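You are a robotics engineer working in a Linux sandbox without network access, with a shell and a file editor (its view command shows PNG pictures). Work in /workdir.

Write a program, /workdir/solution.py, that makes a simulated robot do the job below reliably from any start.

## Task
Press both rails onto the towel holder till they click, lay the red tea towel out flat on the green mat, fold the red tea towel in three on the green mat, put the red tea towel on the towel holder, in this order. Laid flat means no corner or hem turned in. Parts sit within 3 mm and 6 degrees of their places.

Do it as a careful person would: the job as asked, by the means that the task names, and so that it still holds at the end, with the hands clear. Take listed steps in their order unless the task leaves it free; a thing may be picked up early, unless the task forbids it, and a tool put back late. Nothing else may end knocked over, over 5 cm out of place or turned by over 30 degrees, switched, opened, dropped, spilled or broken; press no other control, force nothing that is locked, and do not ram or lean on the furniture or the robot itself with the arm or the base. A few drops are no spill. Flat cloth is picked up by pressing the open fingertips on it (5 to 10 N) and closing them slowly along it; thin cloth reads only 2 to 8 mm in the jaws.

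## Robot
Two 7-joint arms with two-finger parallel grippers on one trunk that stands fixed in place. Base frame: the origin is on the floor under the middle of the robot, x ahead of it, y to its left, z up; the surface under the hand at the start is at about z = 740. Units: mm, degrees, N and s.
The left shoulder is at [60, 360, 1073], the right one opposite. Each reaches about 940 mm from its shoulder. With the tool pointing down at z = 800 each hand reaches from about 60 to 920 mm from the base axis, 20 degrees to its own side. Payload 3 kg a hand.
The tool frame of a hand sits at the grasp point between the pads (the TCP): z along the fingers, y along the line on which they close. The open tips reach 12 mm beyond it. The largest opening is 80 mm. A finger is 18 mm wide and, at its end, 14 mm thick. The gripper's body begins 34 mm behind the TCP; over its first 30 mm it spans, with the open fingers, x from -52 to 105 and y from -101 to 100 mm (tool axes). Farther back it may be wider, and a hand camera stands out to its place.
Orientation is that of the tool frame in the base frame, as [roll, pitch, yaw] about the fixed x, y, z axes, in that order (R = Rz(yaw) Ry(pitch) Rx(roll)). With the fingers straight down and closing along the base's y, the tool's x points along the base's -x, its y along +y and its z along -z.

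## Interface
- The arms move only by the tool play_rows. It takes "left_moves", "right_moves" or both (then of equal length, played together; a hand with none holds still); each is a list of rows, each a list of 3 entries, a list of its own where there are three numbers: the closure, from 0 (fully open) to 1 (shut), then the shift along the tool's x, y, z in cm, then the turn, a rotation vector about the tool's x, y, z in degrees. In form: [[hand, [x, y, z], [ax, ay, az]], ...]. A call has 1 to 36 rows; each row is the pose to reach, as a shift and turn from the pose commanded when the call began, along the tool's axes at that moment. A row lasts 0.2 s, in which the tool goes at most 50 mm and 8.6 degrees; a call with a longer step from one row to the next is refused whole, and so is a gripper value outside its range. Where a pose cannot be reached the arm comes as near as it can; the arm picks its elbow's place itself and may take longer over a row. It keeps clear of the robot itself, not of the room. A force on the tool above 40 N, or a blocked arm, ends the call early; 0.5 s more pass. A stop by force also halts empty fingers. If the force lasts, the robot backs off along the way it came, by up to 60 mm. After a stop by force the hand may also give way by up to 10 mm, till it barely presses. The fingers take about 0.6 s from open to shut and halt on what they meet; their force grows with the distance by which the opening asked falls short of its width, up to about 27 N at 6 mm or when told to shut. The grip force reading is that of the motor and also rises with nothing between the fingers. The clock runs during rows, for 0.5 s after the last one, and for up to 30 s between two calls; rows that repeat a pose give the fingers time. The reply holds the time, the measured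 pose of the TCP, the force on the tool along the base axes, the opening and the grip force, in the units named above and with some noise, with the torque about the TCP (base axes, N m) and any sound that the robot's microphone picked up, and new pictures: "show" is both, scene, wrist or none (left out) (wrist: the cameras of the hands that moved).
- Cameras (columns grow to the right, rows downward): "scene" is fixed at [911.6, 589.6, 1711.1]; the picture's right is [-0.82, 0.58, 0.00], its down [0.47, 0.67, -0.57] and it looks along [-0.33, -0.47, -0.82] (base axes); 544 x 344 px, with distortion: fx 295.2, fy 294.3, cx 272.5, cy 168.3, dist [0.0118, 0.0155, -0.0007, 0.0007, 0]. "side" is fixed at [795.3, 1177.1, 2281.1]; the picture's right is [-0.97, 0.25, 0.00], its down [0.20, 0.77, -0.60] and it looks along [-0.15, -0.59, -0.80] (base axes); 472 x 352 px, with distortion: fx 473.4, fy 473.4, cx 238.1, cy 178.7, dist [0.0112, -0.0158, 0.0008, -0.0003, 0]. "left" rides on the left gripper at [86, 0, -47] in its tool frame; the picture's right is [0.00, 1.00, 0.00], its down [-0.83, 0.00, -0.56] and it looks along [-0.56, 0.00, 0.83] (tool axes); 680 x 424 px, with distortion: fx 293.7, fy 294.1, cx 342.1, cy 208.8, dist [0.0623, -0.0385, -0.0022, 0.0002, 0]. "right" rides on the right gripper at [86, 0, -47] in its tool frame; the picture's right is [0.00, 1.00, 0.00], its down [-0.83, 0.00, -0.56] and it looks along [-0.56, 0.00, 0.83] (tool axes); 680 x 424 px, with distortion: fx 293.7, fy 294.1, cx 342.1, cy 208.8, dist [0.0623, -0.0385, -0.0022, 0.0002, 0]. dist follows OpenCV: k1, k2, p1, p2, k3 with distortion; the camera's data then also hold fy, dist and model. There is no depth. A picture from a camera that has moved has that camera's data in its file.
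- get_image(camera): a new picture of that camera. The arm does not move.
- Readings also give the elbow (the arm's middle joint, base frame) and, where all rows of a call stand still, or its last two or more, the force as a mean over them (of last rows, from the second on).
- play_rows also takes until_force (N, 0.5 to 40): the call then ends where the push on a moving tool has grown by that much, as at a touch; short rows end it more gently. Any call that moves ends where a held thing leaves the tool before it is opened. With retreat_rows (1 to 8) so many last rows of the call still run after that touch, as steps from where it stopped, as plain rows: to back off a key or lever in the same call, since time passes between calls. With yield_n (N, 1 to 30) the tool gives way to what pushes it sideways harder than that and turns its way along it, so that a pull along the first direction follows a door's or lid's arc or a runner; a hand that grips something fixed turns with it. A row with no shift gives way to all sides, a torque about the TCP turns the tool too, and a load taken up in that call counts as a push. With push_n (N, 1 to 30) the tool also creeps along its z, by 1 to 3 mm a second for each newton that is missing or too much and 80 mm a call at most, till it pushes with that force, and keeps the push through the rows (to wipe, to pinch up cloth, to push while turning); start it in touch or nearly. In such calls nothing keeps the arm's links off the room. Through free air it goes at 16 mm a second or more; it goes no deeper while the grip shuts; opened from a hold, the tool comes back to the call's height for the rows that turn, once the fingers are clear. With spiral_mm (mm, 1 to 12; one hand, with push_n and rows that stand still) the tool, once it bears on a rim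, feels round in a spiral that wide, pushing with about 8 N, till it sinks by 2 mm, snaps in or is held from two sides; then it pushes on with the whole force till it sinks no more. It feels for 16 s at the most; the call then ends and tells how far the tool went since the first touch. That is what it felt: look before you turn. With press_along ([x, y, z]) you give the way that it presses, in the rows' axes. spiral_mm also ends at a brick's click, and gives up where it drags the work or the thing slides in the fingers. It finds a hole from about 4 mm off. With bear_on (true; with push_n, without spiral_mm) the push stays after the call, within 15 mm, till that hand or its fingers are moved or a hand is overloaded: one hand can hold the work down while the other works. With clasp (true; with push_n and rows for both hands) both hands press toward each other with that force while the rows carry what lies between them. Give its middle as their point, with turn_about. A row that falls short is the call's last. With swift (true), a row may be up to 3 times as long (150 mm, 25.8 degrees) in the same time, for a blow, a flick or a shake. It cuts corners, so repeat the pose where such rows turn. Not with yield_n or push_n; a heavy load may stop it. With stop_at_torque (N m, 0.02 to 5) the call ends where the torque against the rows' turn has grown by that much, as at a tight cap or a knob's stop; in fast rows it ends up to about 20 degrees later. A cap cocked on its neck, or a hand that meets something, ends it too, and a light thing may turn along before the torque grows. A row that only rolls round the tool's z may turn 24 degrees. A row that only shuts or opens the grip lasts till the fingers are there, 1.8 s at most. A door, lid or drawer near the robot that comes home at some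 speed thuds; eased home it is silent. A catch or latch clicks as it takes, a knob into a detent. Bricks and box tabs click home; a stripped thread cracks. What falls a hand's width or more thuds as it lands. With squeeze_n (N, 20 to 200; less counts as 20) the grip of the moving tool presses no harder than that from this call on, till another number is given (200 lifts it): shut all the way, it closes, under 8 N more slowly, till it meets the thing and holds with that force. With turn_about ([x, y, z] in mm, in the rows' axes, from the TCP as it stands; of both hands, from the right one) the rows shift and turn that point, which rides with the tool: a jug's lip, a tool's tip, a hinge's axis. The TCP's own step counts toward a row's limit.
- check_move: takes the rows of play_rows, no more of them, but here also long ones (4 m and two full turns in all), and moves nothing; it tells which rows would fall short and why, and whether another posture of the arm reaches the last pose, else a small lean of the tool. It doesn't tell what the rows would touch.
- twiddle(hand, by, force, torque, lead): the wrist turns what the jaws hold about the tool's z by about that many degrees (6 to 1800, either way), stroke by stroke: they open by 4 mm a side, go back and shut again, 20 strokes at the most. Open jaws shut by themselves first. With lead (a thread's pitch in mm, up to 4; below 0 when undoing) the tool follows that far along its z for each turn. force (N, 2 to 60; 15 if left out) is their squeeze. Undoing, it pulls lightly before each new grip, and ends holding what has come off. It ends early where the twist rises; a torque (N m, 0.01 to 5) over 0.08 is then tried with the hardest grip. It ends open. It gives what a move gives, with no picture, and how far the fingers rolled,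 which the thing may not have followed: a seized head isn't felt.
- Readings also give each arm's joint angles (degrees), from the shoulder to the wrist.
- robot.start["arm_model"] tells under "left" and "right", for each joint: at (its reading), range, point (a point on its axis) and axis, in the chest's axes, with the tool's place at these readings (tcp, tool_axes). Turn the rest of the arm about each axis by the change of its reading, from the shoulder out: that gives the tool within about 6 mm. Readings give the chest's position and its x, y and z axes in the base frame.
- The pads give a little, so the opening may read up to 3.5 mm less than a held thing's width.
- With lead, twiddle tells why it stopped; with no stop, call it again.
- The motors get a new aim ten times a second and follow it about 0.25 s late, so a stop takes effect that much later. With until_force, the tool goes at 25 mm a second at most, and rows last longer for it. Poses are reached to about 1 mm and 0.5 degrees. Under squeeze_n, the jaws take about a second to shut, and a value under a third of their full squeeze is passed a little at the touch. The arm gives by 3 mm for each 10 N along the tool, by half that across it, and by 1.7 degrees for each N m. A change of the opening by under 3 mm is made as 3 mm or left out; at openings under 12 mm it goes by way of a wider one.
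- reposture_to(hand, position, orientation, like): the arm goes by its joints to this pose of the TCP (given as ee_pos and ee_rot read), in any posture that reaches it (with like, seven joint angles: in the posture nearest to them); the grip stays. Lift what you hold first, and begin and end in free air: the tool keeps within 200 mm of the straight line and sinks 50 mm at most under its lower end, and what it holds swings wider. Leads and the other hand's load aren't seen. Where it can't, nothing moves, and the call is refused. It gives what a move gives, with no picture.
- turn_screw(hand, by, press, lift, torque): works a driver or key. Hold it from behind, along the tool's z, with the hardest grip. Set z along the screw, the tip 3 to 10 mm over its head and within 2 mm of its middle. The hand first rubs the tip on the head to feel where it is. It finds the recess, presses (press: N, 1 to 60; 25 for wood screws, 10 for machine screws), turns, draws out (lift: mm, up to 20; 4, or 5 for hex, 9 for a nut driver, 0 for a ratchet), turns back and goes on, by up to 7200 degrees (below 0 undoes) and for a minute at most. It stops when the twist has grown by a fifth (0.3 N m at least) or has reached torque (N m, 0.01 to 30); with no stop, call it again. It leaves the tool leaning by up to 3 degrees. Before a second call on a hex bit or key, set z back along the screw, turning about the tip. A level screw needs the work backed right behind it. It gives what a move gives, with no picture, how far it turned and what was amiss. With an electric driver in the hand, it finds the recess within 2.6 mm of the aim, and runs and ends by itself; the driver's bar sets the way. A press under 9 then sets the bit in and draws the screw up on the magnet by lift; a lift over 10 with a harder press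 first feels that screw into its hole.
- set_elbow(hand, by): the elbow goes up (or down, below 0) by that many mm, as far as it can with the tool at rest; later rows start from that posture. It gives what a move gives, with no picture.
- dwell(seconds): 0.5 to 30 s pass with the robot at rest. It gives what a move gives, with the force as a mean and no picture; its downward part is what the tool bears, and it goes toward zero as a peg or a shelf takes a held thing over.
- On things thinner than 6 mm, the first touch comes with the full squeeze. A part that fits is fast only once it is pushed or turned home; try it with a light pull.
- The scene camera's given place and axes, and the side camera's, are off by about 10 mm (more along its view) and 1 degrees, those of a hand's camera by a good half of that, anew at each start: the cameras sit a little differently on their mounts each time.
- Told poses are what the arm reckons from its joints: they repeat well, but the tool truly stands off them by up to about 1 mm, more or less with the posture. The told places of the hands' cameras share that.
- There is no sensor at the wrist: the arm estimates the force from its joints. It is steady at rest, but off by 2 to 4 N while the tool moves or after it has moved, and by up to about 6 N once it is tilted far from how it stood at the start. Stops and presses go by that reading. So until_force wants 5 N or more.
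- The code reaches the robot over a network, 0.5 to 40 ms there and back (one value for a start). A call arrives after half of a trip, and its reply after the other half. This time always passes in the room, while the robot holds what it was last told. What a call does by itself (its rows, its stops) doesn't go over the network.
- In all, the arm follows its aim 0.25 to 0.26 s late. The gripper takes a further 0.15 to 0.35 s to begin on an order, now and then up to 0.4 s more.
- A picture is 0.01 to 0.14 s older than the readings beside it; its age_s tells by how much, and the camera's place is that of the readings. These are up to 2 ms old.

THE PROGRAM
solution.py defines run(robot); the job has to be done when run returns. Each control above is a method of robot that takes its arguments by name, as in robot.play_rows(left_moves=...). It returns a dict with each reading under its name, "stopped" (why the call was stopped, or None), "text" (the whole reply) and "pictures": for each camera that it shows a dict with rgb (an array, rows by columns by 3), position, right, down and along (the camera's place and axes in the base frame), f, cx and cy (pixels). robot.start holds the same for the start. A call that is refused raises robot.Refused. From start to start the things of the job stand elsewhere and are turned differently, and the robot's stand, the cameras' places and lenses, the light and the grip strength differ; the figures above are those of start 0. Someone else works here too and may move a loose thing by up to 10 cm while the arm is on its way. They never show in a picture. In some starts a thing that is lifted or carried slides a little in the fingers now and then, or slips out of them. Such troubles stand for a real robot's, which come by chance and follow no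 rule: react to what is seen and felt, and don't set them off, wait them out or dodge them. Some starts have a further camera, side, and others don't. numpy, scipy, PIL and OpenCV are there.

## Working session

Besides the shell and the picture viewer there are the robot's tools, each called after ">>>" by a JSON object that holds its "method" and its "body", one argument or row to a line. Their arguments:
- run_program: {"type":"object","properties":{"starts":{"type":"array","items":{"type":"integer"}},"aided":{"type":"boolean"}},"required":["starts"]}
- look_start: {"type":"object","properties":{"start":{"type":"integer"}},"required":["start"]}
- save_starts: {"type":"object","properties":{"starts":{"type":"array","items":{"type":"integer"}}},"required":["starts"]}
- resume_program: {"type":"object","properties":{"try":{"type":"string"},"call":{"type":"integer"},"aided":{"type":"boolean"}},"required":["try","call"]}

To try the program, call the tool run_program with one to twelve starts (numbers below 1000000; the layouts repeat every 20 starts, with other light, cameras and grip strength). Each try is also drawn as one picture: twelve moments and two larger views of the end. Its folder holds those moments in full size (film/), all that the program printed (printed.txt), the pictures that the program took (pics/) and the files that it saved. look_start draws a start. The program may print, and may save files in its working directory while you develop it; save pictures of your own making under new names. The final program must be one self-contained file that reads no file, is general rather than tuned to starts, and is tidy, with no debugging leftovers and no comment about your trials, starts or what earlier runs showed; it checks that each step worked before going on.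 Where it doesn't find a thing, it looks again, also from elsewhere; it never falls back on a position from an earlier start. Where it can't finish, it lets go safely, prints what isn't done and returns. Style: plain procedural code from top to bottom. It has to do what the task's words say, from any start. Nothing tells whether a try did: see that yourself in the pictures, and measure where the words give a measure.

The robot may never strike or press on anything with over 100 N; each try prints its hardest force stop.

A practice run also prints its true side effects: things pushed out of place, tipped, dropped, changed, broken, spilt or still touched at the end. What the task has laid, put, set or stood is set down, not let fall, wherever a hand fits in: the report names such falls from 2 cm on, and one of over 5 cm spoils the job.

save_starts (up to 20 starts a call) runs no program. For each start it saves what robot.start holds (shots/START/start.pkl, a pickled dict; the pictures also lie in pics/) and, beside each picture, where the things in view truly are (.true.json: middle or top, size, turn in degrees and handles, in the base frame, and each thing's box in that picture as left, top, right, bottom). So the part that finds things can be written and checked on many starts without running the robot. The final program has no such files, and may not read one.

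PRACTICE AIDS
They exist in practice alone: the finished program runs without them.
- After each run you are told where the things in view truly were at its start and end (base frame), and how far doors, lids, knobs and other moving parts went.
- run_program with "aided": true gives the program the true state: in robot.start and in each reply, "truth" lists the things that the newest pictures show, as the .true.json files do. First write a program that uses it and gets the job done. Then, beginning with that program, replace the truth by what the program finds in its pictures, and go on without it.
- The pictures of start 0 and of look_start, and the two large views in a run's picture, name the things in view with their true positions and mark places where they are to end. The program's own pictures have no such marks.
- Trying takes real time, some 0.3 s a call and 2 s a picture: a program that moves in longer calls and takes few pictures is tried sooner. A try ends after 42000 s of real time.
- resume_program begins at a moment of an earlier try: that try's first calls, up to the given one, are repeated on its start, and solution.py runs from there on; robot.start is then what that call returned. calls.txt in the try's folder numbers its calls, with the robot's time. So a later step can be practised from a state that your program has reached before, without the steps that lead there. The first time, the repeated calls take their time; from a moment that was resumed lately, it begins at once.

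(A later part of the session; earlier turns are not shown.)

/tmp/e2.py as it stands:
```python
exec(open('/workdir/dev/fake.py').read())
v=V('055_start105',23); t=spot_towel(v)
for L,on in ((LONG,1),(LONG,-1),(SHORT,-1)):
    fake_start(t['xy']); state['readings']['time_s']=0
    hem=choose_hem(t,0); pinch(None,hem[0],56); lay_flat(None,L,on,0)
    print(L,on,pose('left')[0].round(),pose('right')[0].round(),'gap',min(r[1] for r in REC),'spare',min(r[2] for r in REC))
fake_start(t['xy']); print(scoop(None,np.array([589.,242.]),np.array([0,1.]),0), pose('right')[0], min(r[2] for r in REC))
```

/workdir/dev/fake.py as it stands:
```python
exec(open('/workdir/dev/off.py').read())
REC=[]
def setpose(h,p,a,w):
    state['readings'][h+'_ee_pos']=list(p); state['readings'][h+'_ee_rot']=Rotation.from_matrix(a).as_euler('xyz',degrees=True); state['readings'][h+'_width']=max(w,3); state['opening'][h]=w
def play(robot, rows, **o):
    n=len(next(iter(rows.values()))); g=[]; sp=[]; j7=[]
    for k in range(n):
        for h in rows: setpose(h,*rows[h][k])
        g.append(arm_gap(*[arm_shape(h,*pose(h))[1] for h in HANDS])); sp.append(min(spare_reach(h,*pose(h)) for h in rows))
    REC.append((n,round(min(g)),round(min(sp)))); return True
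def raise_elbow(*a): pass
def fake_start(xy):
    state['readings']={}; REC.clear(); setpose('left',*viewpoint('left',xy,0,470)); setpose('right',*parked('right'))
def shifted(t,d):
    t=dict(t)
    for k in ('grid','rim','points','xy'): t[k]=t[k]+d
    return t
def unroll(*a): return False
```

```bash
cd /workdir; cp -r src dev/src_075; cat dev/fin.py; ls; ls tries 2>/dev/null | tail -30; python3 /tmp/e.py | tail -5; python3 /tmp/e2.py | tail -5
```

```text
exec(open('/workdir/dev/pics.py').read().split("if __name__")[0])
ims=[]
for run in sys.argv[1:]:
    fs,times=load(run)
    f=[f for f in fs if f.endswith('right.json')][-1]
    v=pic(f); t=spot_towel(v,BOARD_TOP+6); m=t['xy']; im=planrgb(v,m-200,m+200,1.0,BOARD_TOP+6)[:398,:398].copy(); b=outline_box(t)
    cv2.putText(im,'%s %d L%d B%d f%.2f'%(run,v['call'],b[1],b[2],t['opened']*LONG*SHORT/b[1]/b[2]),(3,16),0,.55,(0,0,0),2); ims.append(im)
grid_of(ims,5)
__pycache__
build.sh
dev
pics
runs
shots
solution.py
src
start0
11 21 0.98 ['draw_hem'] gap 92 spare 8
12 40 0.38 ['move'] gap 0 spare 0
15 57 0.75 ['draw_hem'] gap 104 spare 51
17 16 0.64 ['draw_hem'] gap 106 spare 72
18 31 0.33 ['move'] gap 0 spare 0
450.0 1 [715. 217. 759.] [ 715. -217.  759.] gap 145 spare 28
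450.0 -1 [435. 217. 759.] [ 435. -217.  759.] gap 145 spare 28
280.0 -1 [435. 132. 759.] [ 435. -132.  759.] gap 45 spare 10
True [589. 217. 840.] 1
```

```bash
cd /workdir; python3 dev/fin.py 071:172 071:174 071:177 071:179 071:180 071:181 071:182 071:189
```

```text
(no output)
```

View /tmp/a.png

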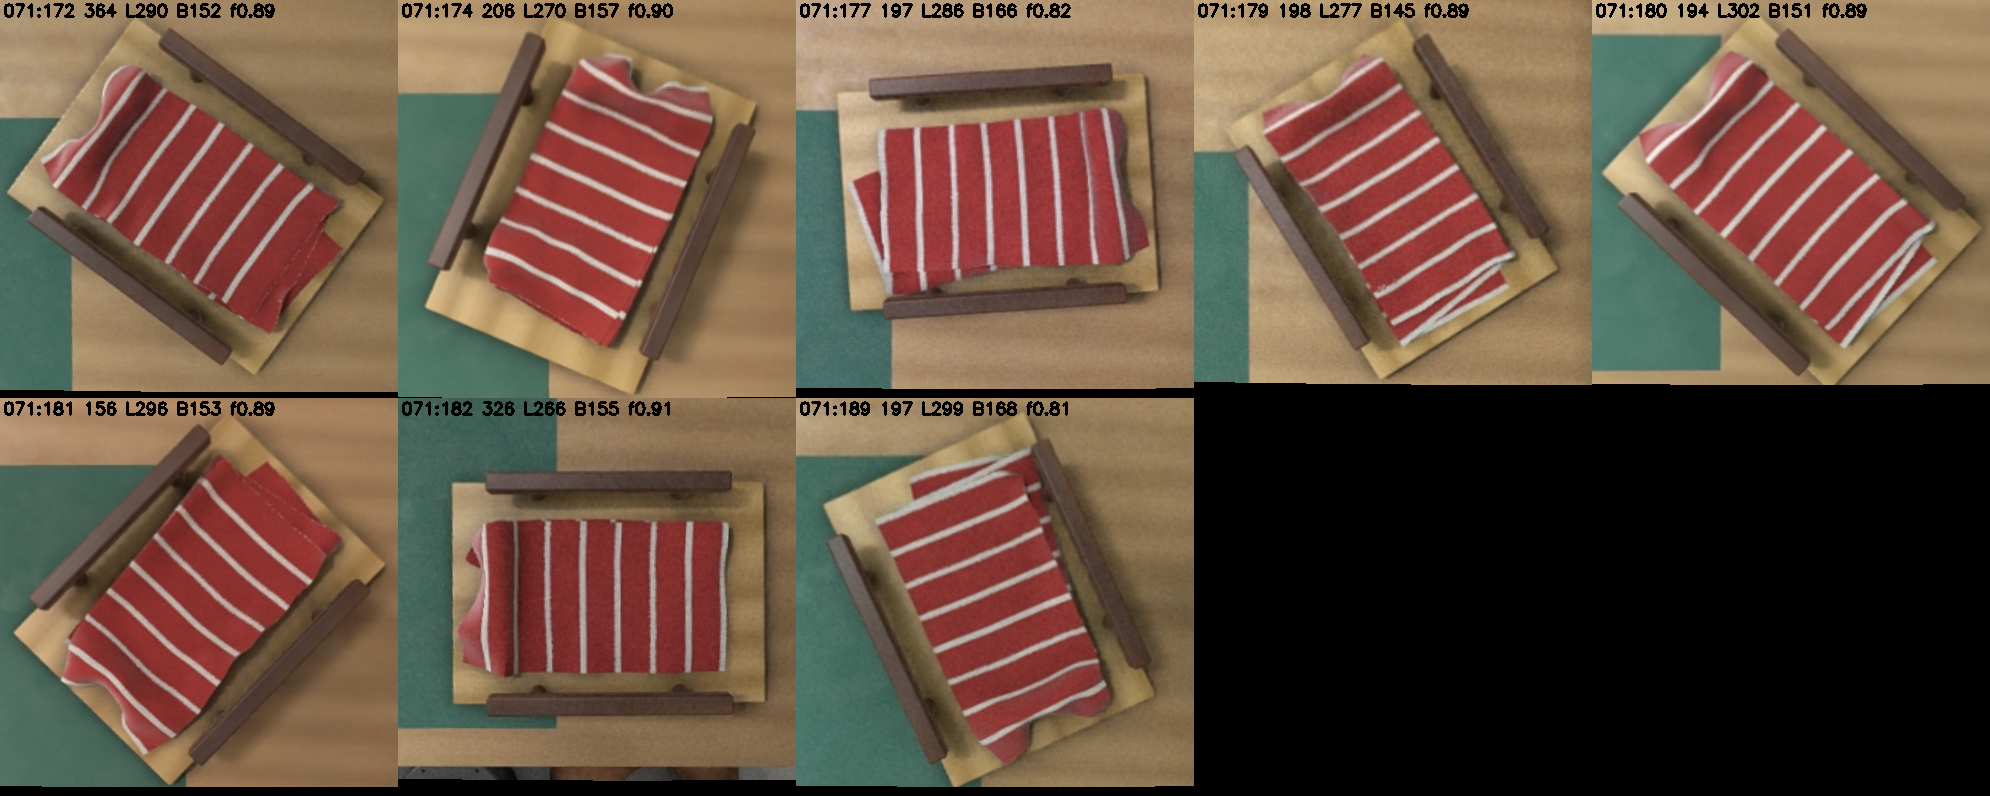

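```bash
cd /workdir; cat src/10_head.py src/20_motion.py
```

```text
"""Mounts the rails on the towel holder, spreads and folds the tea towel, and lays it on the holder.

Lengths are in mm and angles in degrees, in the robot's base frame.
"""
import itertools

import cv2
import numpy as np
from scipy.optimize import least_squares
from scipy.spatial.transform import Rotation

TABLE = 740.0
MAT = (340.0, 510.0, 0.0)           # sizes: along a thing's own axis, across it, height
BOARD = (310.0, 220.0, 14.0)
BAR = (220.0, 18.0, 18.0)
BOARD_TOP = TABLE + BOARD[2]
FOOT = 30.0                         # a rail's bar stands on two feet of this height
BAR_HEIGHT = BOARD_TOP + FOOT + BAR[2] / 2
SEATED = BAR_HEIGHT - 6             # the tool's height when it holds a mounted rail
SEAT = 100.0                        # from the holder's axis to a row of pegs
FEELING = [(0, 0, 0), (0, 1.7, 0), (0, -1.7, 0), (1.7, 0, 0), (-1.7, 0, 0), (0, 0, 1), (0, 0, -1), (1.7, 1.7, 0),
           (-1.7, -1.7, 0), (1.7, -1.7, 0), (-1.7, 1.7, 0), (0, 3.4, 0), (0, -3.4, 0), (3.4, 0, 0), (-3.4, 0, 0)]
FEET = 70.0                         # from a rail's middle to its feet
WALL = 640.0                        # how far the table reaches to the right of the mat's middle
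FRONT = 215.0                       # and how far toward the robot
FROM_INSIDE = 80.0                  # yaws round this one keep the right wrist away from the wall
LONG, SHORT = 450.0, 280.0          # the towel's hems
FOLDING = [(0, 296), (160, 140), (111, 128), (60, 100), (29, 56), (20, 23)]     # from the lowest hem: onward, up
HANGING = {LONG: (-310, 280), SHORT: (-410, 415)}           # of a held hem, from its last place: onward, up
LANDING = [(-30, 59), (-56, 26), (-60, 19), (0, 19)]
DIAGONAL_LAY = [(-295, 300), (0, 50), (0, 17)]
STIFF = 450.0                       # nearer to its shoulder than this an arm hardly gives, so it feels its way down
CRAMPED = 385.0                     # nearer to its shoulder than this a hand presses only if nothing else can be gripped
APART = 215.0                       # a hand that works alone keeps at least this far from the other
PATIENCE = 3000.0                   # seconds after which the towel isn't taken up anew
BUNCHED = 0.41                      # share of the towel that shows while its corners are still several layers thick
OPEN = 0.6                          # share of the towel that shows once only its hems are still amiss
KINKED, MISSING = 30, 60            # misfits given to a corner that lacks only its tip, and to one that doesn't show
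ONE_LAYER = 3.3                     # the jaws read less than this on a pinch of a single layer
RED = -1.15                         # tint level below which the towel begins
HANDS = ('left', 'right')
CAMERAS_OUT = {'left': -90, 'right': 90}      # yaws of two hands that hold cloth side by side
SHOULDER = {'left': np.array([60.0, 360.0, 1073.0]), 'right': np.array([60.0, -360.0, 1073.0])}
UPPER_ARM_ROLL = {'left': 90, 'right': 45}    # past this the elbow swings out, on the right toward the wall
USUAL_POSTURE = {'left': [-20, -25, 0, 140, 0, 65, -20], 'right': [0, -25, 0, 140, 0, 65, 0]}

state = {}                          # latest readings, grip orders and camera corrections


# ---------------------------------------------------------------- geometry

def unit(v):
    v = np.asarray(v, float)
    return v / max(np.linalg.norm(v), 1e-9)


def heading(v):
    return float(np.degrees(np.arctan2(v[1], v[0])))


def way(angle):
    return np.array([np.cos(np.radians(angle)), np.sin(np.radians(angle))])


def nearest_turn(angle, wanted, period=180):
    return (angle - wanted + period / 2) % period - period / 2 + wanted


def at(xy, z):
    return np.array([xy[0], xy[1], z], float)


def down(yaw=0.0, pitch=0.0, roll=0.0):
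    """Fingers down, the camera's side away from `yaw`; pitch tips the fingers back under the camera."""
    return Rotation.from_euler('ZYX', [yaw, pitch, roll], degrees=True).as_matrix() @ np.diag([-1.0, 1.0, -1.0])


# ---------------------------------------------------------------- moving

def pose(hand):
    readings = state['readings']
    return (np.array(readings[hand + '_ee_pos'], float),
            Rotation.from_euler('xyz', readings[hand + '_ee_rot'], degrees=True).as_matrix())


def gap(hand):
    return state['readings'][hand + '_width']


def holds(*hands):
    return all(gap(hand) > 1.0 and state['opening'][hand] == 0 for hand in hands)


def spare_reach(hand, position, axes):
    """How much farther the arm could stretch or fold at this pose of the tool."""
    arm = position - 207 * axes[:, 2] - SHOULDER[hand]
    along = arm @ axes[:, 2]
    wrist = np.hypot(np.linalg.norm(arm - along * axes[:, 2]) - 88, along)
    return min(705 - wrist, wrist - 255)


def may_press(hand, xy):
    return np.linalg.norm(xy - SHOULDER[hand][:2], axis=-1) > state['cramped']


def clear_of_other(hand, xy):
    other = HANDS[hand == 'left']
    place, room = (pose(other)[0], APART) if holds(other) else (parked(other)[0], APART + 35)
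    return np.linalg.norm(xy - place[:2]) > room


def easy_yaw(hand, xy):
    """The yaw at which the wrist is near the middle of its range."""
    return heading(xy[:2] - SHOULDER[hand][:2]) + (-30 if hand == 'left' else 30)


def within_turn(hand, xy, yaw):
    return abs(nearest_turn(yaw - easy_yaw(hand, xy), 0, 360)) < 148


def yaw_of(axes):
    return heading(axes[:2, 1]) - 90


def spun(axes, angle):
    return Rotation.from_euler('z', angle, degrees=True).as_matrix() @ axes


def leanings(hand, position, yaw):
    """Poses with the fingers down but pointing more and more outward or inward."""
    outward = unit(position[:2] - SHOULDER[hand][:2])
    return [(position, Rotation.from_rotvec([lean * outward[1], -lean * outward[0], 0], degrees=True).as_matrix() @ down(yaw))
            for lean in sorted(range(-30, 46, 5), key=abs)]


def over_rails(xy, yaw, camera_side=116):
    """Whether the gripper's body, out to that far on the camera's side, is over a rail with the fingers at these places."""
    over = np.zeros(np.size(xy) // 2, bool)
    for rail, along in itertools.product(state['rails'], np.linspace(-BAR[0] / 2, BAR[0] / 2, 9)):
        offset = np.reshape(xy, (-1, 2)) - rail['xy'] - along * way(rail['yaw'])
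        over |= (offset @ way(yaw) > -64) & (offset @ way(yaw) < camera_side) & (np.abs(offset @ way(yaw + 90)) < 113)
    return over


def pitchings(hand, position, yaw):
    """Poses with the fingertips level and the hand pitched more and more, as far as table and rails allow."""
    cramped = position[2] < 780 and over_rails(position[:2], yaw)[0]
    return [(position, down(yaw, pitch)) for pitch in (0, -5, 5, -10, 10, -15, 15, -19, 20, 25, 30) if pitch > 15 or not cramped]


def arm_shape(hand, position, axes):
    """The wrist's bend at this pose with the elbow up, and rows of middle and radius that stand for arm and gripper."""
    flange = position - 207 * axes[:, 2]
    arm = flange - SHOULDER[hand]
    outward = unit(arm - (arm @ axes[:, 2]) * axes[:, 2])
    wrist = flange - 88 * outward
    line, length = unit(wrist - SHOULDER[hand]), np.clip(np.linalg.norm(wrist - SHOULDER[hand]), 150, 715)
    along = (327 ** 2 - 393 ** 2 + length ** 2) / (2 * length)
    elbow = SHOULDER[hand] + along * line + np.sqrt(327 ** 2 - along ** 2) * unit([0, 0, 1] - line[2] * line)
    inner = np.cross(axes[:, 2], outward) * (1 if hand == 'left' else -1)
    balls = [(elbow + s * (wrist - elbow) + aside * inner, radius) for s, aside, radius in
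             ((0, 0, 70), (0.2, 0, 62), (0.4, 15, 62), (0.55, 65, 42), (0.7, 80, 38), (0.85, 80, 42), (1, 80, 52), (1, 0, 52))]
    balls += [(position - back * axes[:, 2], 46) for back in (115, 160, 205, 250)]
    balls += [(position + axes @ [x, y, -62], 35) for x, y in ((0, -70), (0, -25), (0, 25), (0, 70), (72, 0), (-22, 0))]
    return (heading([(wrist - elbow) @ axes[:, 2], (wrist - elbow) @ outward]) - 12,
            np.array([np.r_[middle, radius] for middle, radius in balls]))


def arm_gap(one, other):
    return (np.linalg.norm(one[:, None, :3] - other[:, :3], axis=2) - one[:, None, 3] - other[:, 3]).min()


def easiest(options):
    """Of each hand's poses the first that lie within reach and keep the arms apart, and by how much they miss that.

    A nearly straight wrist and an elbow behind the shoulder are avoided too, since the arm may swing round there.
    """
    rated = [[(min(spare_reach(hand, *option) - 8, 0), rank, *arm_shape(hand, *option), option)
              for rank, option in enumerate(poses)] for hand, poses in options.items()]
    best = None
    for choice in itertools.product(*rated):
        misses, ranks, bends, balls, poses = zip(*choice)
        miss = sum(misses) + (min(arm_gap(*balls) - 35, 0) if len(balls) == 2 else 0)
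        merit = miss - 0.1 * sum(ranks) + 0.1 * sum(min(bend - 14, 0) for bend in bends)
        merit += 0.04 * sum(min(shape[0, 0] - 75, 0) for shape in balls)
        if best is None or merit > best[0]:
            best = merit, dict(zip(options, poses)), -miss
    return best[1:]


def leaning(hand, position, yaw):
    return easiest({hand: leanings(hand, position, yaw)})[0][hand]


def pitched(hand, position, yaw):
    return easiest({hand: pitchings(hand, position, yaw)})[0][hand]


def play(robot, rows, **options):
    """Plays rows of (position, axes, opening) in the base frame, one list for each hand that moves."""
    moves = {}
    for hand, poses in rows.items():
        start, axes = pose(hand)
        moves[hand + '_moves'] = [[float(1 - opening / 80), ((position - start) @ axes / 10).tolist(),
                                   Rotation.from_matrix(axes.T @ turned).as_rotvec(degrees=True).tolist()]
                                  for position, turned, opening in poses]
    reply = state['readings'] = robot.play_rows(**moves, **options)
    for hand, poses in rows.items():
        state['opening'][hand] = poses[-1][2]
    heard = ' '.join(line for line in reply['text'].splitlines() if line.startswith('heard'))
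    state['clicks'] += 'snap' in heard or 'click' in heard
    state['popped'] |= 'pop' in heard
    return not reply['stopped']


def travel(robot, step=45, rest=0, **named):
    """Takes hands through equally many waypoints (position, axes[, opening]); False if it was stopped."""
    routes = {hand: named.pop(hand) for hand in HANDS if hand in named}
    last = {hand: pose(hand) + (state['opening'][hand],) for hand in routes}
    rows = {hand: [] for hand in routes}
    for goals in zip(*routes.values()):
        goals = {hand: (tuple(goal) + last[hand][2:])[:3] for hand, goal in zip(routes, goals)}
        shifts = {hand: goal[0] - last[hand][0] for hand, goal in goals.items()}
        turns = {hand: Rotation.from_matrix(last[hand][1].T @ goal[1]).as_rotvec() for hand, goal in goals.items()}
        count = int(0.99 + max(max(np.linalg.norm(shifts[hand]) / step, np.degrees(np.linalg.norm(turns[hand])) / 8)
                               for hand in routes))
        for hand, goal in goals.items():
            rows[hand] += [(last[hand][0] + s * shifts[hand],
                            last[hand][1] @ Rotation.from_rotvec(s * turns[hand]).as_matrix(), goal[2])
                           for s in np.arange(1, count + 1) / count]
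        last = goals
    rows = {hand: poses + [last[hand]] * max(rest, not poses) for hand, poses in rows.items()}
    if not play(robot, {hand: poses[:36] for hand, poses in rows.items()}, **named):
        return False
    remaining = {hand: poses[36:] for hand, poses in rows.items() if len(poses) > 36}
    return not remaining or travel(robot, 49, **remaining, **named)


def lift_off(robot, hands):
    """Takes the fingertips off what they press on, slowly at first so that it doesn't spring."""
    here = {hand: pose(hand) + (state['opening'][hand],) for hand in hands}
    play(robot, {hand: [(position + [0, 0, rise], axes, opening) for rise in (1.5, 3, 5, 12, 40, 80)]
                 for hand, (position, axes, opening) in here.items()})


def let_go(robot, hands, opening=50, rise=70):
    here = {hand: pose(hand) for hand in hands}
    play(robot, {hand: [(position, axes, opening)] for hand, (position, axes) in here.items()})
    travel(robot, **{hand: [(position + [0, 0, 15], axes), (position + [0, 0, rise], axes)]
                     for hand, (position, axes) in here.items()})


def press_and_slide(robot, touch, axes, shift, opening, force):
    """Presses the right fingertips on a thing and slides it over the table."""
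    if not go_alone(robot, 'right', (touch + [0, 0, 90], axes, opening)):
        return
    travel(robot, right=[(touch + [0, 0, 12], axes)])
    travel(robot, step=4, until_force=6, right=[(touch - [0, 0, 8], axes)])
    position = pose('right')[0]
    steps = np.r_[0, 0, 0, np.linspace(0, 1, 2 + min(int(np.linalg.norm(shift) / 10), 28)), 1, 1]
    play(robot, {'right': [(position + s * at(shift, 0), axes, opening) for s in steps]}, push_n=force)
    lift_off(robot, ['right'])


def parked(hand):
    return at((440, 480 if hand == 'left' else -370), 1030), down(0, 25), 14


def viewpoint(hand, xy, yaw, height):
    """The pose from which the hand's camera sees a place on the table past the nearly shut fingers."""
    for pitch in range(23, -26, -4):
        axes = down(yaw, pitch)
        sight = axes @ [-0.39, 0, 0.92]
        position = at(xy, TABLE) + sight * height / sight[2] - axes @ [86, 0, -47]
        if spare_reach(hand, position, axes) > 10:
            break
    return position, axes, 14


def raise_elbow(robot, hand):
    """Brings an elbow that has swung out sideways back over the arm."""
    outward = unit(pose(hand)[0][:2] - SHOULDER[hand][:2])
    elbow = np.array(state['readings'][hand + '_elbow'])[:2] - SHOULDER[hand][:2]
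    if abs(elbow @ [-outward[1], outward[0]]) > 140:
        state['readings'] = robot.set_elbow(hand=hand, by=250)


def unroll(robot, hand, upper_limit=180):
    """Parks an empty hand by way of its joints if its forearm has rolled over or its upper arm past a limit; True if it did."""
    joints = state['readings'][hand + '_joint angles']
    if abs(joints[4]) < 115 and abs(joints[2]) < upper_limit or holds(hand):
        return False
    position, axes = pose(hand)
    if position[2] < 895:
        travel(robot, **{hand: [(at(position, 900), axes)]})
    position, axes, _ = parked(hand)
    try:
        state['readings'] = robot.reposture_to(hand=hand, position=position.tolist(), like=USUAL_POSTURE[hand],
                                               orientation=Rotation.from_matrix(axes).as_euler('xyz', degrees=True).tolist())
    except robot.Refused:
        return False
    return True


def drawn_apart(places):
    """The two hands' places, moved out to their own sides till one arm can pass the other."""
    left, right = places['left'], places['right']
    low = min(right[1], max((left[1] + right[1]) / 2 - 170, -400))
    return {hand: np.array([max(places[hand][0], 370), y, places[hand][2]])
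            for hand, y in zip(HANDS, (max(left[1], low + 340), low))}


def route_between(goals):
    """Waypoints to one pose for each hand: above the rails, clear of each other and with the wrists within their range."""
    starts = {hand: at(pose(hand)[0], max(pose(hand)[0][2], 850)) for hand in goals}
    leaving, nearing = starts, {hand: at(goal[0], max(goal[0][2], 850)) for hand, goal in goals.items()}
    if len(goals) == 2:
        leaving, nearing = drawn_apart(leaving), drawn_apart(nearing)
    routes = {}
    for hand, goal in goals.items():
        position, axes = pose(hand)
        turn = (nearest_turn(yaw_of(goal[1]), easy_yaw(hand, goal[0]), 360)
                - nearest_turn(yaw_of(axes), easy_yaw(hand, position), 360))
        halfway = Rotation.from_matrix([spun(axes, turn / 2), spun(goal[1], -turn / 2)]).mean().as_matrix()
        routes[hand] = [(starts[hand], axes), (leaving[hand], axes), ((leaving[hand] + nearing[hand]) / 2, halfway, goal[2]),
                        (nearing[hand], goal[1]), goal]
    return routes


def go(robot, **goals):
    """Moves empty hands to one pose each; False if they didn't get there."""
    for hand in goals:
        unroll(robot, hand, UPPER_ARM_ROLL[hand])
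    for _ in range(2):
        arrived = travel(robot, rest=1, **route_between(goals))
        for hand in goals:
            raise_elbow(robot, hand)
        if not any([unroll(robot, hand) for hand in goals]):
            break
    return arrived and all(np.linalg.norm(pose(hand)[0] - goal[0]) < 25 for hand, goal in goals.items())


def go_alone(robot, hand, goal):
    """Moves one hand to a pose while the other, unless it holds something, stands aside."""
    other = HANDS[hand == 'left']
    if holds(other) or np.linalg.norm(pose(other)[0] - parked(other)[0]) < 30:
        return go(robot, **{hand: goal})
    return go(robot, **{hand: goal, other: parked(other)})


def photo(robot, hand):
    return make_view(robot.get_image(camera=hand)['pictures'][hand], hand, *pose(hand), gap(hand))


def look(robot, hand, xy, yaw, height):
    go_alone(robot, hand, viewpoint(hand, xy, yaw, height))
    return photo(robot, hand)
```

```bash
cd /workdir; cat src/40_rails.py src/90_run.py
```

```text
# ---------------------------------------------------------------- finding the workplace

def survey(robot):
    """Finds mat and holder, and learns from their edges how each hand's camera sits.

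    A camera's twist about its own axis shows only between views that are aimed at places far apart.
    """
    for x, spread_y in ((520, 280), (430, 200), (620, 330)):
        go(robot, left=viewpoint('left', (x, spread_y), 0, 480), right=viewpoint('right', (x, -spread_y), 0, 480))
        views = {hand: [photo(robot, hand)] for hand in HANDS}
        if all([learn_tints(views[hand][0]) for hand in HANDS]):
            mat, board = spot_mat([views[hand][0] for hand in HANDS]), spot_board(views['right'][0])
            if mat and board:
                break
    else:
        return False
    views['right'].append(look(robot, 'right', mat['xy'] + [0, 60], 0, 420))
    beside = mat['xy'] + [0, 190]
    for turn, height, left_yaw in ((0, 400, -85), (90, 330, 35)):
        go(robot, left=viewpoint('left', beside, left_yaw, 320),
           right=viewpoint('right', board['xy'], nearest_turn(board['yaw'] + turn, FROM_INSIDE), height))
        for hand in HANDS:
            views[hand].append(photo(robot, hand))
    latest = spot_board(views['right'][-1])
    unmoved = latest and np.linalg.norm(latest['xy'] - board['xy']) < 22
    fit_boxes(views['right'], [mat, latest] if unmoved else [mat], (16, 8, 4), calibrate=True)
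    fit_boxes(views['left'], [dict(mat)], (16, 8, 4), calibrate=True)
    state['mat'], state['board'], state['rails'] = mat, latest or board, []
    return True


def board_under(rails):
    """Where the board is if both rails stand in their places on it, since they hide its sides then."""
    if len(rails) != 2:
        return None
    yaw = (rails[0]['yaw'] + nearest_turn(rails[1]['yaw'], rails[0]['yaw'])) / 2
    apart = rails[0]['xy'] - rails[1]['xy']
    if abs(apart @ way(yaw)) > 8 or abs(np.linalg.norm(apart) - 2 * SEAT) > 9 or abs(yaw - rails[0]['yaw']) > 2:
        return None
    return dict(state['board'], xy=(rails[0]['xy'] + rails[1]['xy']) / 2, yaw=yaw)


def look_at_holder(robot):
    """Measures the board and the rails on or beside it anew; False if the board can't be seen from anywhere."""
    settled = 0
    for turn, height in ((90, 355), (90, 385), (0, 450), (90, 500), (90, 370)):
        known = state['board']
        view = look(robot, 'right', known['xy'], nearest_turn(known['yaw'] + turn, FROM_INSIDE), height)
        rails = spot_rails(view, known['xy'])
        board = board_under(rails)
        if not board:
            board = spot_board(view)
            if not board:
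                continue
            fit_boxes([view], [board], (8, 4))
        board['yaw'] = nearest_turn(board['yaw'], known['yaw'])
        state['board'] = board
        if np.linalg.norm(board['xy'] - known['xy']) < 20:
            state['rails'], settled = rails, settled + 1
            if len(rails) == 2 or settled == 3:
                break
    return settled > 0


# ---------------------------------------------------------------- the rails

def on_board(xy):
    """A place along and across the holder's axis."""
    board = state['board']
    return (xy - board['xy']) @ np.array([way(board['yaw']), way(board['yaw'] + 90)]).T


def surface(xy):
    return BOARD_TOP if np.all(np.abs(on_board(xy)) < np.array(BOARD[:2]) / 2) else TABLE


def stands(rail):
    """Whether the bar is as high as it is on its feet."""
    return rail['z'] > surface(rail['xy']) + FOOT - 1


def seat_of(rail):
    """1 or -1 for a rail that stands at one of its two places, else 0."""
    along, across = on_board(rail['xy'])
    skew = nearest_turn(rail['yaw'] - state['board']['yaw'], 0)
    there = abs(along) < 12 and abs(abs(across) - SEAT) < 10 and abs(skew) < 6 and stands(rail)
    return int(np.sign(across)) if there else 0


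def room_at_wall(xy, yaw):
    """The gap between the wall and the body of a gripper that stands there."""
    body = [xy[1] - x * way(yaw)[1] + y * way(yaw + 90)[1] for x, y in ((-52, 0), (105, 0), (0, -104), (0, 104))]
    return min(body) - state['mat']['xy'][1] + WALL


def take_bar(robot, hand, rail, offset, yaw, z):
    """Grips a rail's bar from above, `offset` from its middle toward `yaw`, unless it has been moved."""
    xy, axes = rail['xy'] + offset * way(yaw), down(yaw)
    if room_at_wall(xy, yaw) < 0 or not go(robot, **{hand: (at(xy, 885), axes, 44)}):
        return False
    again = dict(rail)
    fit_boxes([photo(robot, hand)], [again], (14, 6))
    shift = again['xy'] - rail['xy']
    if again['support'] < 0.2 or abs(shift @ way(yaw + 90)) > (6 if stands(rail) else 10) or abs(shift @ way(yaw)) > 22:
        return False
    travel(robot, **{hand: [(at(xy, z + 28), axes)]})
    travel(robot, step=8, until_force=10, **{hand: [(at(xy, z), axes)]})
    if pose(hand)[0][2] < z + 4:
        play(robot, {hand: [(at(xy, z), axes, 0)]})
        if 14 < gap(hand) < 22:
            return True
    let_go(robot, [hand], 44)
    return False


def set_down(robot, hand, lowest):
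    """Lowers what the hand holds till it bears, and tells the height reached."""
    position, axes = pose(hand)
    travel(robot, step=4, until_force=6, **{hand: [(at(position, lowest), axes)]})
    return pose(hand)[0][2]


def press_home(robot, clicks, forces):
    """Pushes the held rail straight down till there have been more than that many clicks."""
    for force in forces:
        if state['clicks'] == clicks and gap('right') > 10:
            play(robot, {'right': [pose('right') + (0,)] * 7}, push_n=force)


def take_standing(robot, rail):
    yaw = nearest_turn(rail['yaw'], easy_yaw('right', rail['xy']))
    return take_bar(robot, 'right', rail, 0, yaw, SEATED - BOARD_TOP + surface(rail['xy']))


def mount_rail(robot, rail, side):
    """Sets a standing rail over one row of pegs, feels for them, and presses it home; True if it clicked."""
    board = state['board']
    if not take_standing(robot, rail):
        return False
    clicks = state['clicks']
    start, axes = pose('right')
    seat = board['xy'] + side * SEAT * way(board['yaw'] + 90)
    seat_yaw = nearest_turn(board['yaw'], yaw_of(axes))
    height = SEATED + (36 if side * on_board(rail['xy'])[1] > 0 else 72)
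    route = [(at(start, height), axes)]
    for along, across, turn in FEELING:
        xy, axes = seat + along * way(seat_yaw) + across * way(seat_yaw + 90), down(seat_yaw + turn)
        if travel(robot, step=25, rest=1, right=route + [(at(xy, height), axes)]) and gap('right') > 10:
            height = set_down(robot, 'right', SEATED - 18)
            sunk = height < SEATED + 6
            press_home(robot, clicks, (22, 30, 30) if sunk else (22,))
            if sunk or state['clicks'] > clicks:
                break
        if gap('right') < 10:
            break
        height = pose('right')[0][2] + 9
        route = [(at(pose('right')[0], height), axes)]
    else:
        beside = seat - side * 50 * way(board['yaw'] + 90)
        travel(robot, step=20, right=[(at(seat, height + 20), axes), (at(beside, height + 20), axes)])
        set_down(robot, 'right', SEATED - 18)
    let_go(robot, ['right'], 44)
    return state['clicks'] > clicks


def stand_up(robot, rail):
    """Passes a rail that lies on its side to the left hand, which takes it from behind and stands it on the mat."""
    feet = heading(rail['feet'])
    yaw = nearest_turn(feet + 90, easy_yaw('right', rail['xy']))
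    offset = -95 * np.sign(way(yaw) @ way(feet + 90))
    if not take_bar(robot, 'right', rail, offset, yaw, max(rail['z'], surface(rail['xy']) + 14)):
        return
    middle = np.array([min(state['mat']['xy'][0], 520) + 40, state['mat']['xy'][1] + 40, 860])
    tip = Rotation.from_euler('y', 30, degrees=True).as_matrix()
    giving = middle + [0, -95, 0], tip @ down(nearest_turn(yaw - feet, 0, 360))
    taking = Rotation.from_euler('y', -60, degrees=True).as_matrix() @ down(-90)
    grip = middle + [0, 95, 0]
    position, axes = pose('right')
    travel(robot, step=30, right=[(at(position, 845), axes), giving])
    if gap('right') > 10:
        travel(robot, left=[(grip - 110 * taking[:, 2] + [0, 90, 30], taking, 60), (grip - 60 * taking[:, 2], taking)])
        travel(robot, step=10, until_force=10, left=[(grip + 2 * taking[:, 2], taking)])
        play(robot, {'left': [pose('left') + (0,)]})
    if gap('right') > 10 and not 14 < gap('left') < 22:
        play(robot, {'left': [pose('left') + (60,)]})
        travel(robot, left=[(grip - 80 * taking[:, 2], taking), parked('left')])
        travel(robot, step=30, right=[(at(position, 845), axes), (position + [0, 0, 10], axes)])
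        set_down(robot, 'right', position[2] - 3)
        let_go(robot, ['right'], 44)
        return
    play(robot, {'right': [pose('right') + (60,)]})
    travel(robot, right=[(giving[0] - 70 * giving[1][:, 2], giving[1]), parked('right')])
    if gap('left') > 10:
        standing = TABLE + FOOT + BAR[2] / 2
        travel(robot, step=30, left=[(at(grip, 850), down(-90)), (at(grip, standing + 12), down(-90))])
        set_down(robot, 'left', standing - 10)
        let_go(robot, ['left'], 50)


def holder_reach():
    """How far the rails and the board stand out from the holder's middle along y."""
    extent = np.abs([way(state['board']['yaw'])[1], way(state['board']['yaw'] + 90)[1]])
    return extent @ [BAR[0] / 2, SEAT + BAR[1] / 2], extent @ BOARD[:2] / 2


def diagonals():
    """From the holder's middle to the two feet of one rail."""
    yaw = state['board']['yaw']
    return np.array([along * FEET * way(yaw) + SEAT * way(yaw + 90) for along in (1, -1)])


def pull_plan(shift):
    """Of the two pulls along diagonals that add up to a shift, the handier one: start, way to the foot, pull, tool axes."""
    board, plans = state['board'], []
    for diagonal, share in zip(diagonals(), np.linalg.solve(diagonals().T, shift)):
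        normal, pull = board['yaw'] + 90 * np.sign(share), share * diagonal
        start = board['xy'] + np.sign(share) * diagonal - 31 * way(normal)
        on_table = board['xy'][0] + pull[0] - state['mat']['xy'][0] + FRONT - 120
        for yaw, pitch in ((normal, -20), (normal + 180, 20)):
            room = min(min(room_at_wall(xy, yaw), spare_reach('right', at(xy, BOARD_TOP + 18), down(yaw, pitch)),
                           148 - abs(nearest_turn(yaw - easy_yaw('right', xy), 0, 360))) for xy in (start, start + pull))
            plans.append(((np.linalg.norm(pull) > 10, min(room, on_table)), (start, way(normal), pull, down(yaw, pitch))))
    return max(plans, key=lambda item: item[0])[1]


def slide_holder(robot, xy):
    """Draws the holder over the table by the foot of a rail, low down where that doesn't prise it off; True once seen at xy.

    It follows the foot without turning if the pull runs along the line from its middle.
    """
    state.setdefault('home', state['board']['xy'])
    for _ in range(6):
        board = state['board']
        if np.linalg.norm(xy - board['xy']) < 18 or state['popped']:
            break
        start, outward, pull, axes = pull_plan(xy - board['xy'])
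        mounted = np.sign(outward @ way(board['yaw'] + 90)) in [seat_of(rail) for rail in state['rails']]
        start, foot = (at(start + along * outward, BOARD_TOP + 18) for along in (0, 12))
        if go_alone(robot, 'right', (at(start, 835), axes, 12 if mounted else 5)):
            travel(robot, step=8, until_force=8, right=[(start, axes)])
        if np.linalg.norm(pose('right')[0] - start) < 4:
            travel(robot, step=6, until_force=14, right=[(foot, axes), (foot + at(pull + 6 * unit(pull), 0), axes)])
            board['xy'] = board['xy'] + (pose('right')[0] - foot)[:2]
        position = pose('right')[0] - at(12 * outward, 0)
        travel(robot, step=20, right=[(position, axes), (at(position, 850), axes)])
        if not look_at_holder(robot):
            return False
    return np.linalg.norm(xy - state['board']['xy']) < 35


def slid_to(y):
    """A place for the holder at that y, along a diagonal as far as the table and the reach allow."""
    x, diagonal = state['board']['xy'][0], max(diagonals(), key=lambda line: abs(line[1]))
    drifted = x + (y - state['board']['xy'][1]) * diagonal[0] / diagonal[1]
    return np.array([np.clip(drifted, min(x, state['mat']['xy'][0] - 50), max(x, 720)), y])


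def draw_from_wall(robot, rail, distance):
    """Makes room beside a rail that has fallen by the wall, and slides it out to where it can be gripped."""
    if surface(rail['xy']) == TABLE:
        slide_holder(robot, slid_to(max(state['board']['xy'][1], state['mat']['xy'][1] - WALL + 430)))
    if room_at_wall(rail['xy'], -90) > -8:
        press_and_slide(robot, at(rail['xy'], surface(rail['xy']) + BAR[2] + 13), down(-90, -12), distance * way(90), 14, 6)


def look_for_rails(robot):
    """Both rails, on the holder or, failing that, with one of them on the mat or by the wall."""
    if look_at_holder(robot) and len(state['rails']) == 2:
        return state['rails']
    rails = []
    board, mat = state['board']['xy'], state['mat']['xy']
    for xy, yaw, height in ((board, 0, 400), (mat, 0, 400), (np.array([board[0], mat[1] - WALL + 160]), -60, 330)):
        for rail in spot_rails(look(robot, 'right', xy, yaw, height), xy) if len(rails) < 2 else []:
            if all(np.linalg.norm(rail['xy'] - other['xy']) > 15 for other in rails):
                rails.append(rail)
    return rails


def mount_rails(robot):
    """Clicks both rails on, also if they slip or fall on the way or have popped off again; True when both are on."""
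    clicked = state['clicked']
    for _ in range(20):
        rails = look_for_rails(robot)
        seats = [seat_of(rail) for rail in rails]
        if len(rails) == 2:
            clicked &= set(seats)
        if state['popped']:
            state['popped'] = False
            for rail, seat in zip(rails, seats):
                if seat in clicked and take_standing(robot, rail):
                    press_home(robot, state['clicks'], (22, 30))
                    let_go(robot, ['right'], 44)
            continue
        if len(clicked) == 2:
            return True
        waiting = [(rail, seat) for rail, seat in zip(rails, seats) if seat not in clicked]
        if not waiting:
            continue
        rail, seat = max(waiting, key=lambda item: (stands(item[0]), item[1] != 0))
        room = min(room_at_wall(rail['xy'] + along * way(rail['yaw']), nearest_turn(rail['yaw'], easy_yaw('right', rail['xy'])))
                   for along in (-95, 95))
        if not stands(rail) and room < 0:
            draw_from_wall(robot, rail, 25 - room)
        elif not stands(rail):
            stand_up(robot, rail)
        else:
            others = [on_board(other['xy'])[1] for other in rails if other is not rail]
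            side = seat or -sum(seats) or (1 if on_board(rail['xy'])[1] > np.mean(others or [0]) else -1)
            if mount_rail(robot, rail, side):
                clicked.add(side)
    return False


def move_holder(robot, xy):
    """Slides the holder to a place and sees to it that its rails are still on."""
    for _ in range(4):
        if state['popped'] and not mount_rails(robot):
            break
        arrived = slide_holder(robot, xy)
        if not state['popped']:
            return arrived
    return False


def clear_place():
    """Where the holder leaves the hands and the towel room on the mat."""
    middle = state['mat']['xy'][1]
    rails, plate = holder_reach()
    y = max(min(middle - 335 - rails, middle - 265 - plate), middle - WALL + 24 + plate)
    return slid_to(min(y, state['board']['xy'][1]))


# ---------------------------------------------------------------- the job

def stow_towel(robot, towel):
    """Slides the holder back beside the folded towel and lays that on it; returns how the towel lies then."""
    short = max(state['home'][1] + holder_reach()[1] + 20 - towel['rim'][:, 1].min(), 0)
    if not move_holder(robot, state['home'] + short * unit(state['board']['xy'] - state['home'])):
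        return None
    for _ in range(3):
        towel = look_at_towel(robot, towel['xy'], 'right')
        if not towel or not lies_folded(towel, 25) or off_mat(towel) > 30:
            break
        carried = carry_stack(robot, towel)
        put_down(robot)
        if carried:
            look_at_holder(robot)
            return look_at_towel(robot, state['board']['xy'], 'right', BOARD_TOP + 6)
    return towel


def do_job(robot):
    """Goes through the steps in their order; returns what is left undone, or None."""
    if not survey(robot):
        return 'the mat or the holder was not found, so nothing was begun'
    if not mount_rails(robot):
        return 'the rails are not both clicked on; the towel was not begun'
    if not move_holder(robot, clear_place()):
        return 'the holder could not be slid clear of the mat; the towel was not begun'
    undone, xy, failures = 'the towel is not folded in three and on the holder', state['mat']['xy'] + [0, MAT[1] / 2], 0
    for _ in range(6):
        towel = spread_towel(robot, xy)
        if not towel:
            undone = 'the towel is not laid flat, folded or on the holder'
            break
        kinked = not lies_flat(towel, 0)
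        folded = fold_towel(robot, towel, failures)
        failures += not folded
        put_down(robot)
        xy = state['mat']['xy']
        towel = folded and look_at_towel(robot, xy + [0, 60])
        if towel and lies_folded(towel) and off_mat(towel) < 2:
            towel = stow_towel(robot, towel)
            if not towel:
                break
            if lies_folded(towel, 25) and on_holder(towel):
                undone = 'the tip of a corner stayed turned in when the towel was laid out' if kinked else None
                break
            xy = towel['xy']
    astray = np.linalg.norm(state['board']['xy'] - state['home']) > 35
    if (astray or state['popped']) and not move_holder(robot, state['home'] if astray else state['board']['xy']):
        return (undone + '; ' if undone else '') + 'the holder is not back in its place with both rails on'
    return undone


def run(robot):
    state.clear()
    state.update(readings=robot.start, opening={hand: 80 for hand in HANDS}, clicks=0, clicked=set(), popped=False,
                 cramped=CRAMPED, rails=[], tints={}, mount={hand: np.zeros(6) for hand in HANDS})
    try:
        undone = do_job(robot)
    except robot.Refused as refusal:
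        undone = f'the job broke off at a refused move ({refusal})'
    put_down(robot)
    go(robot, **{hand: parked(hand) for hand in HANDS})
    print(f'Not done: {undone}.' if undone else 'Done: both rails clicked on, the towel folded in three and on the holder.')
```

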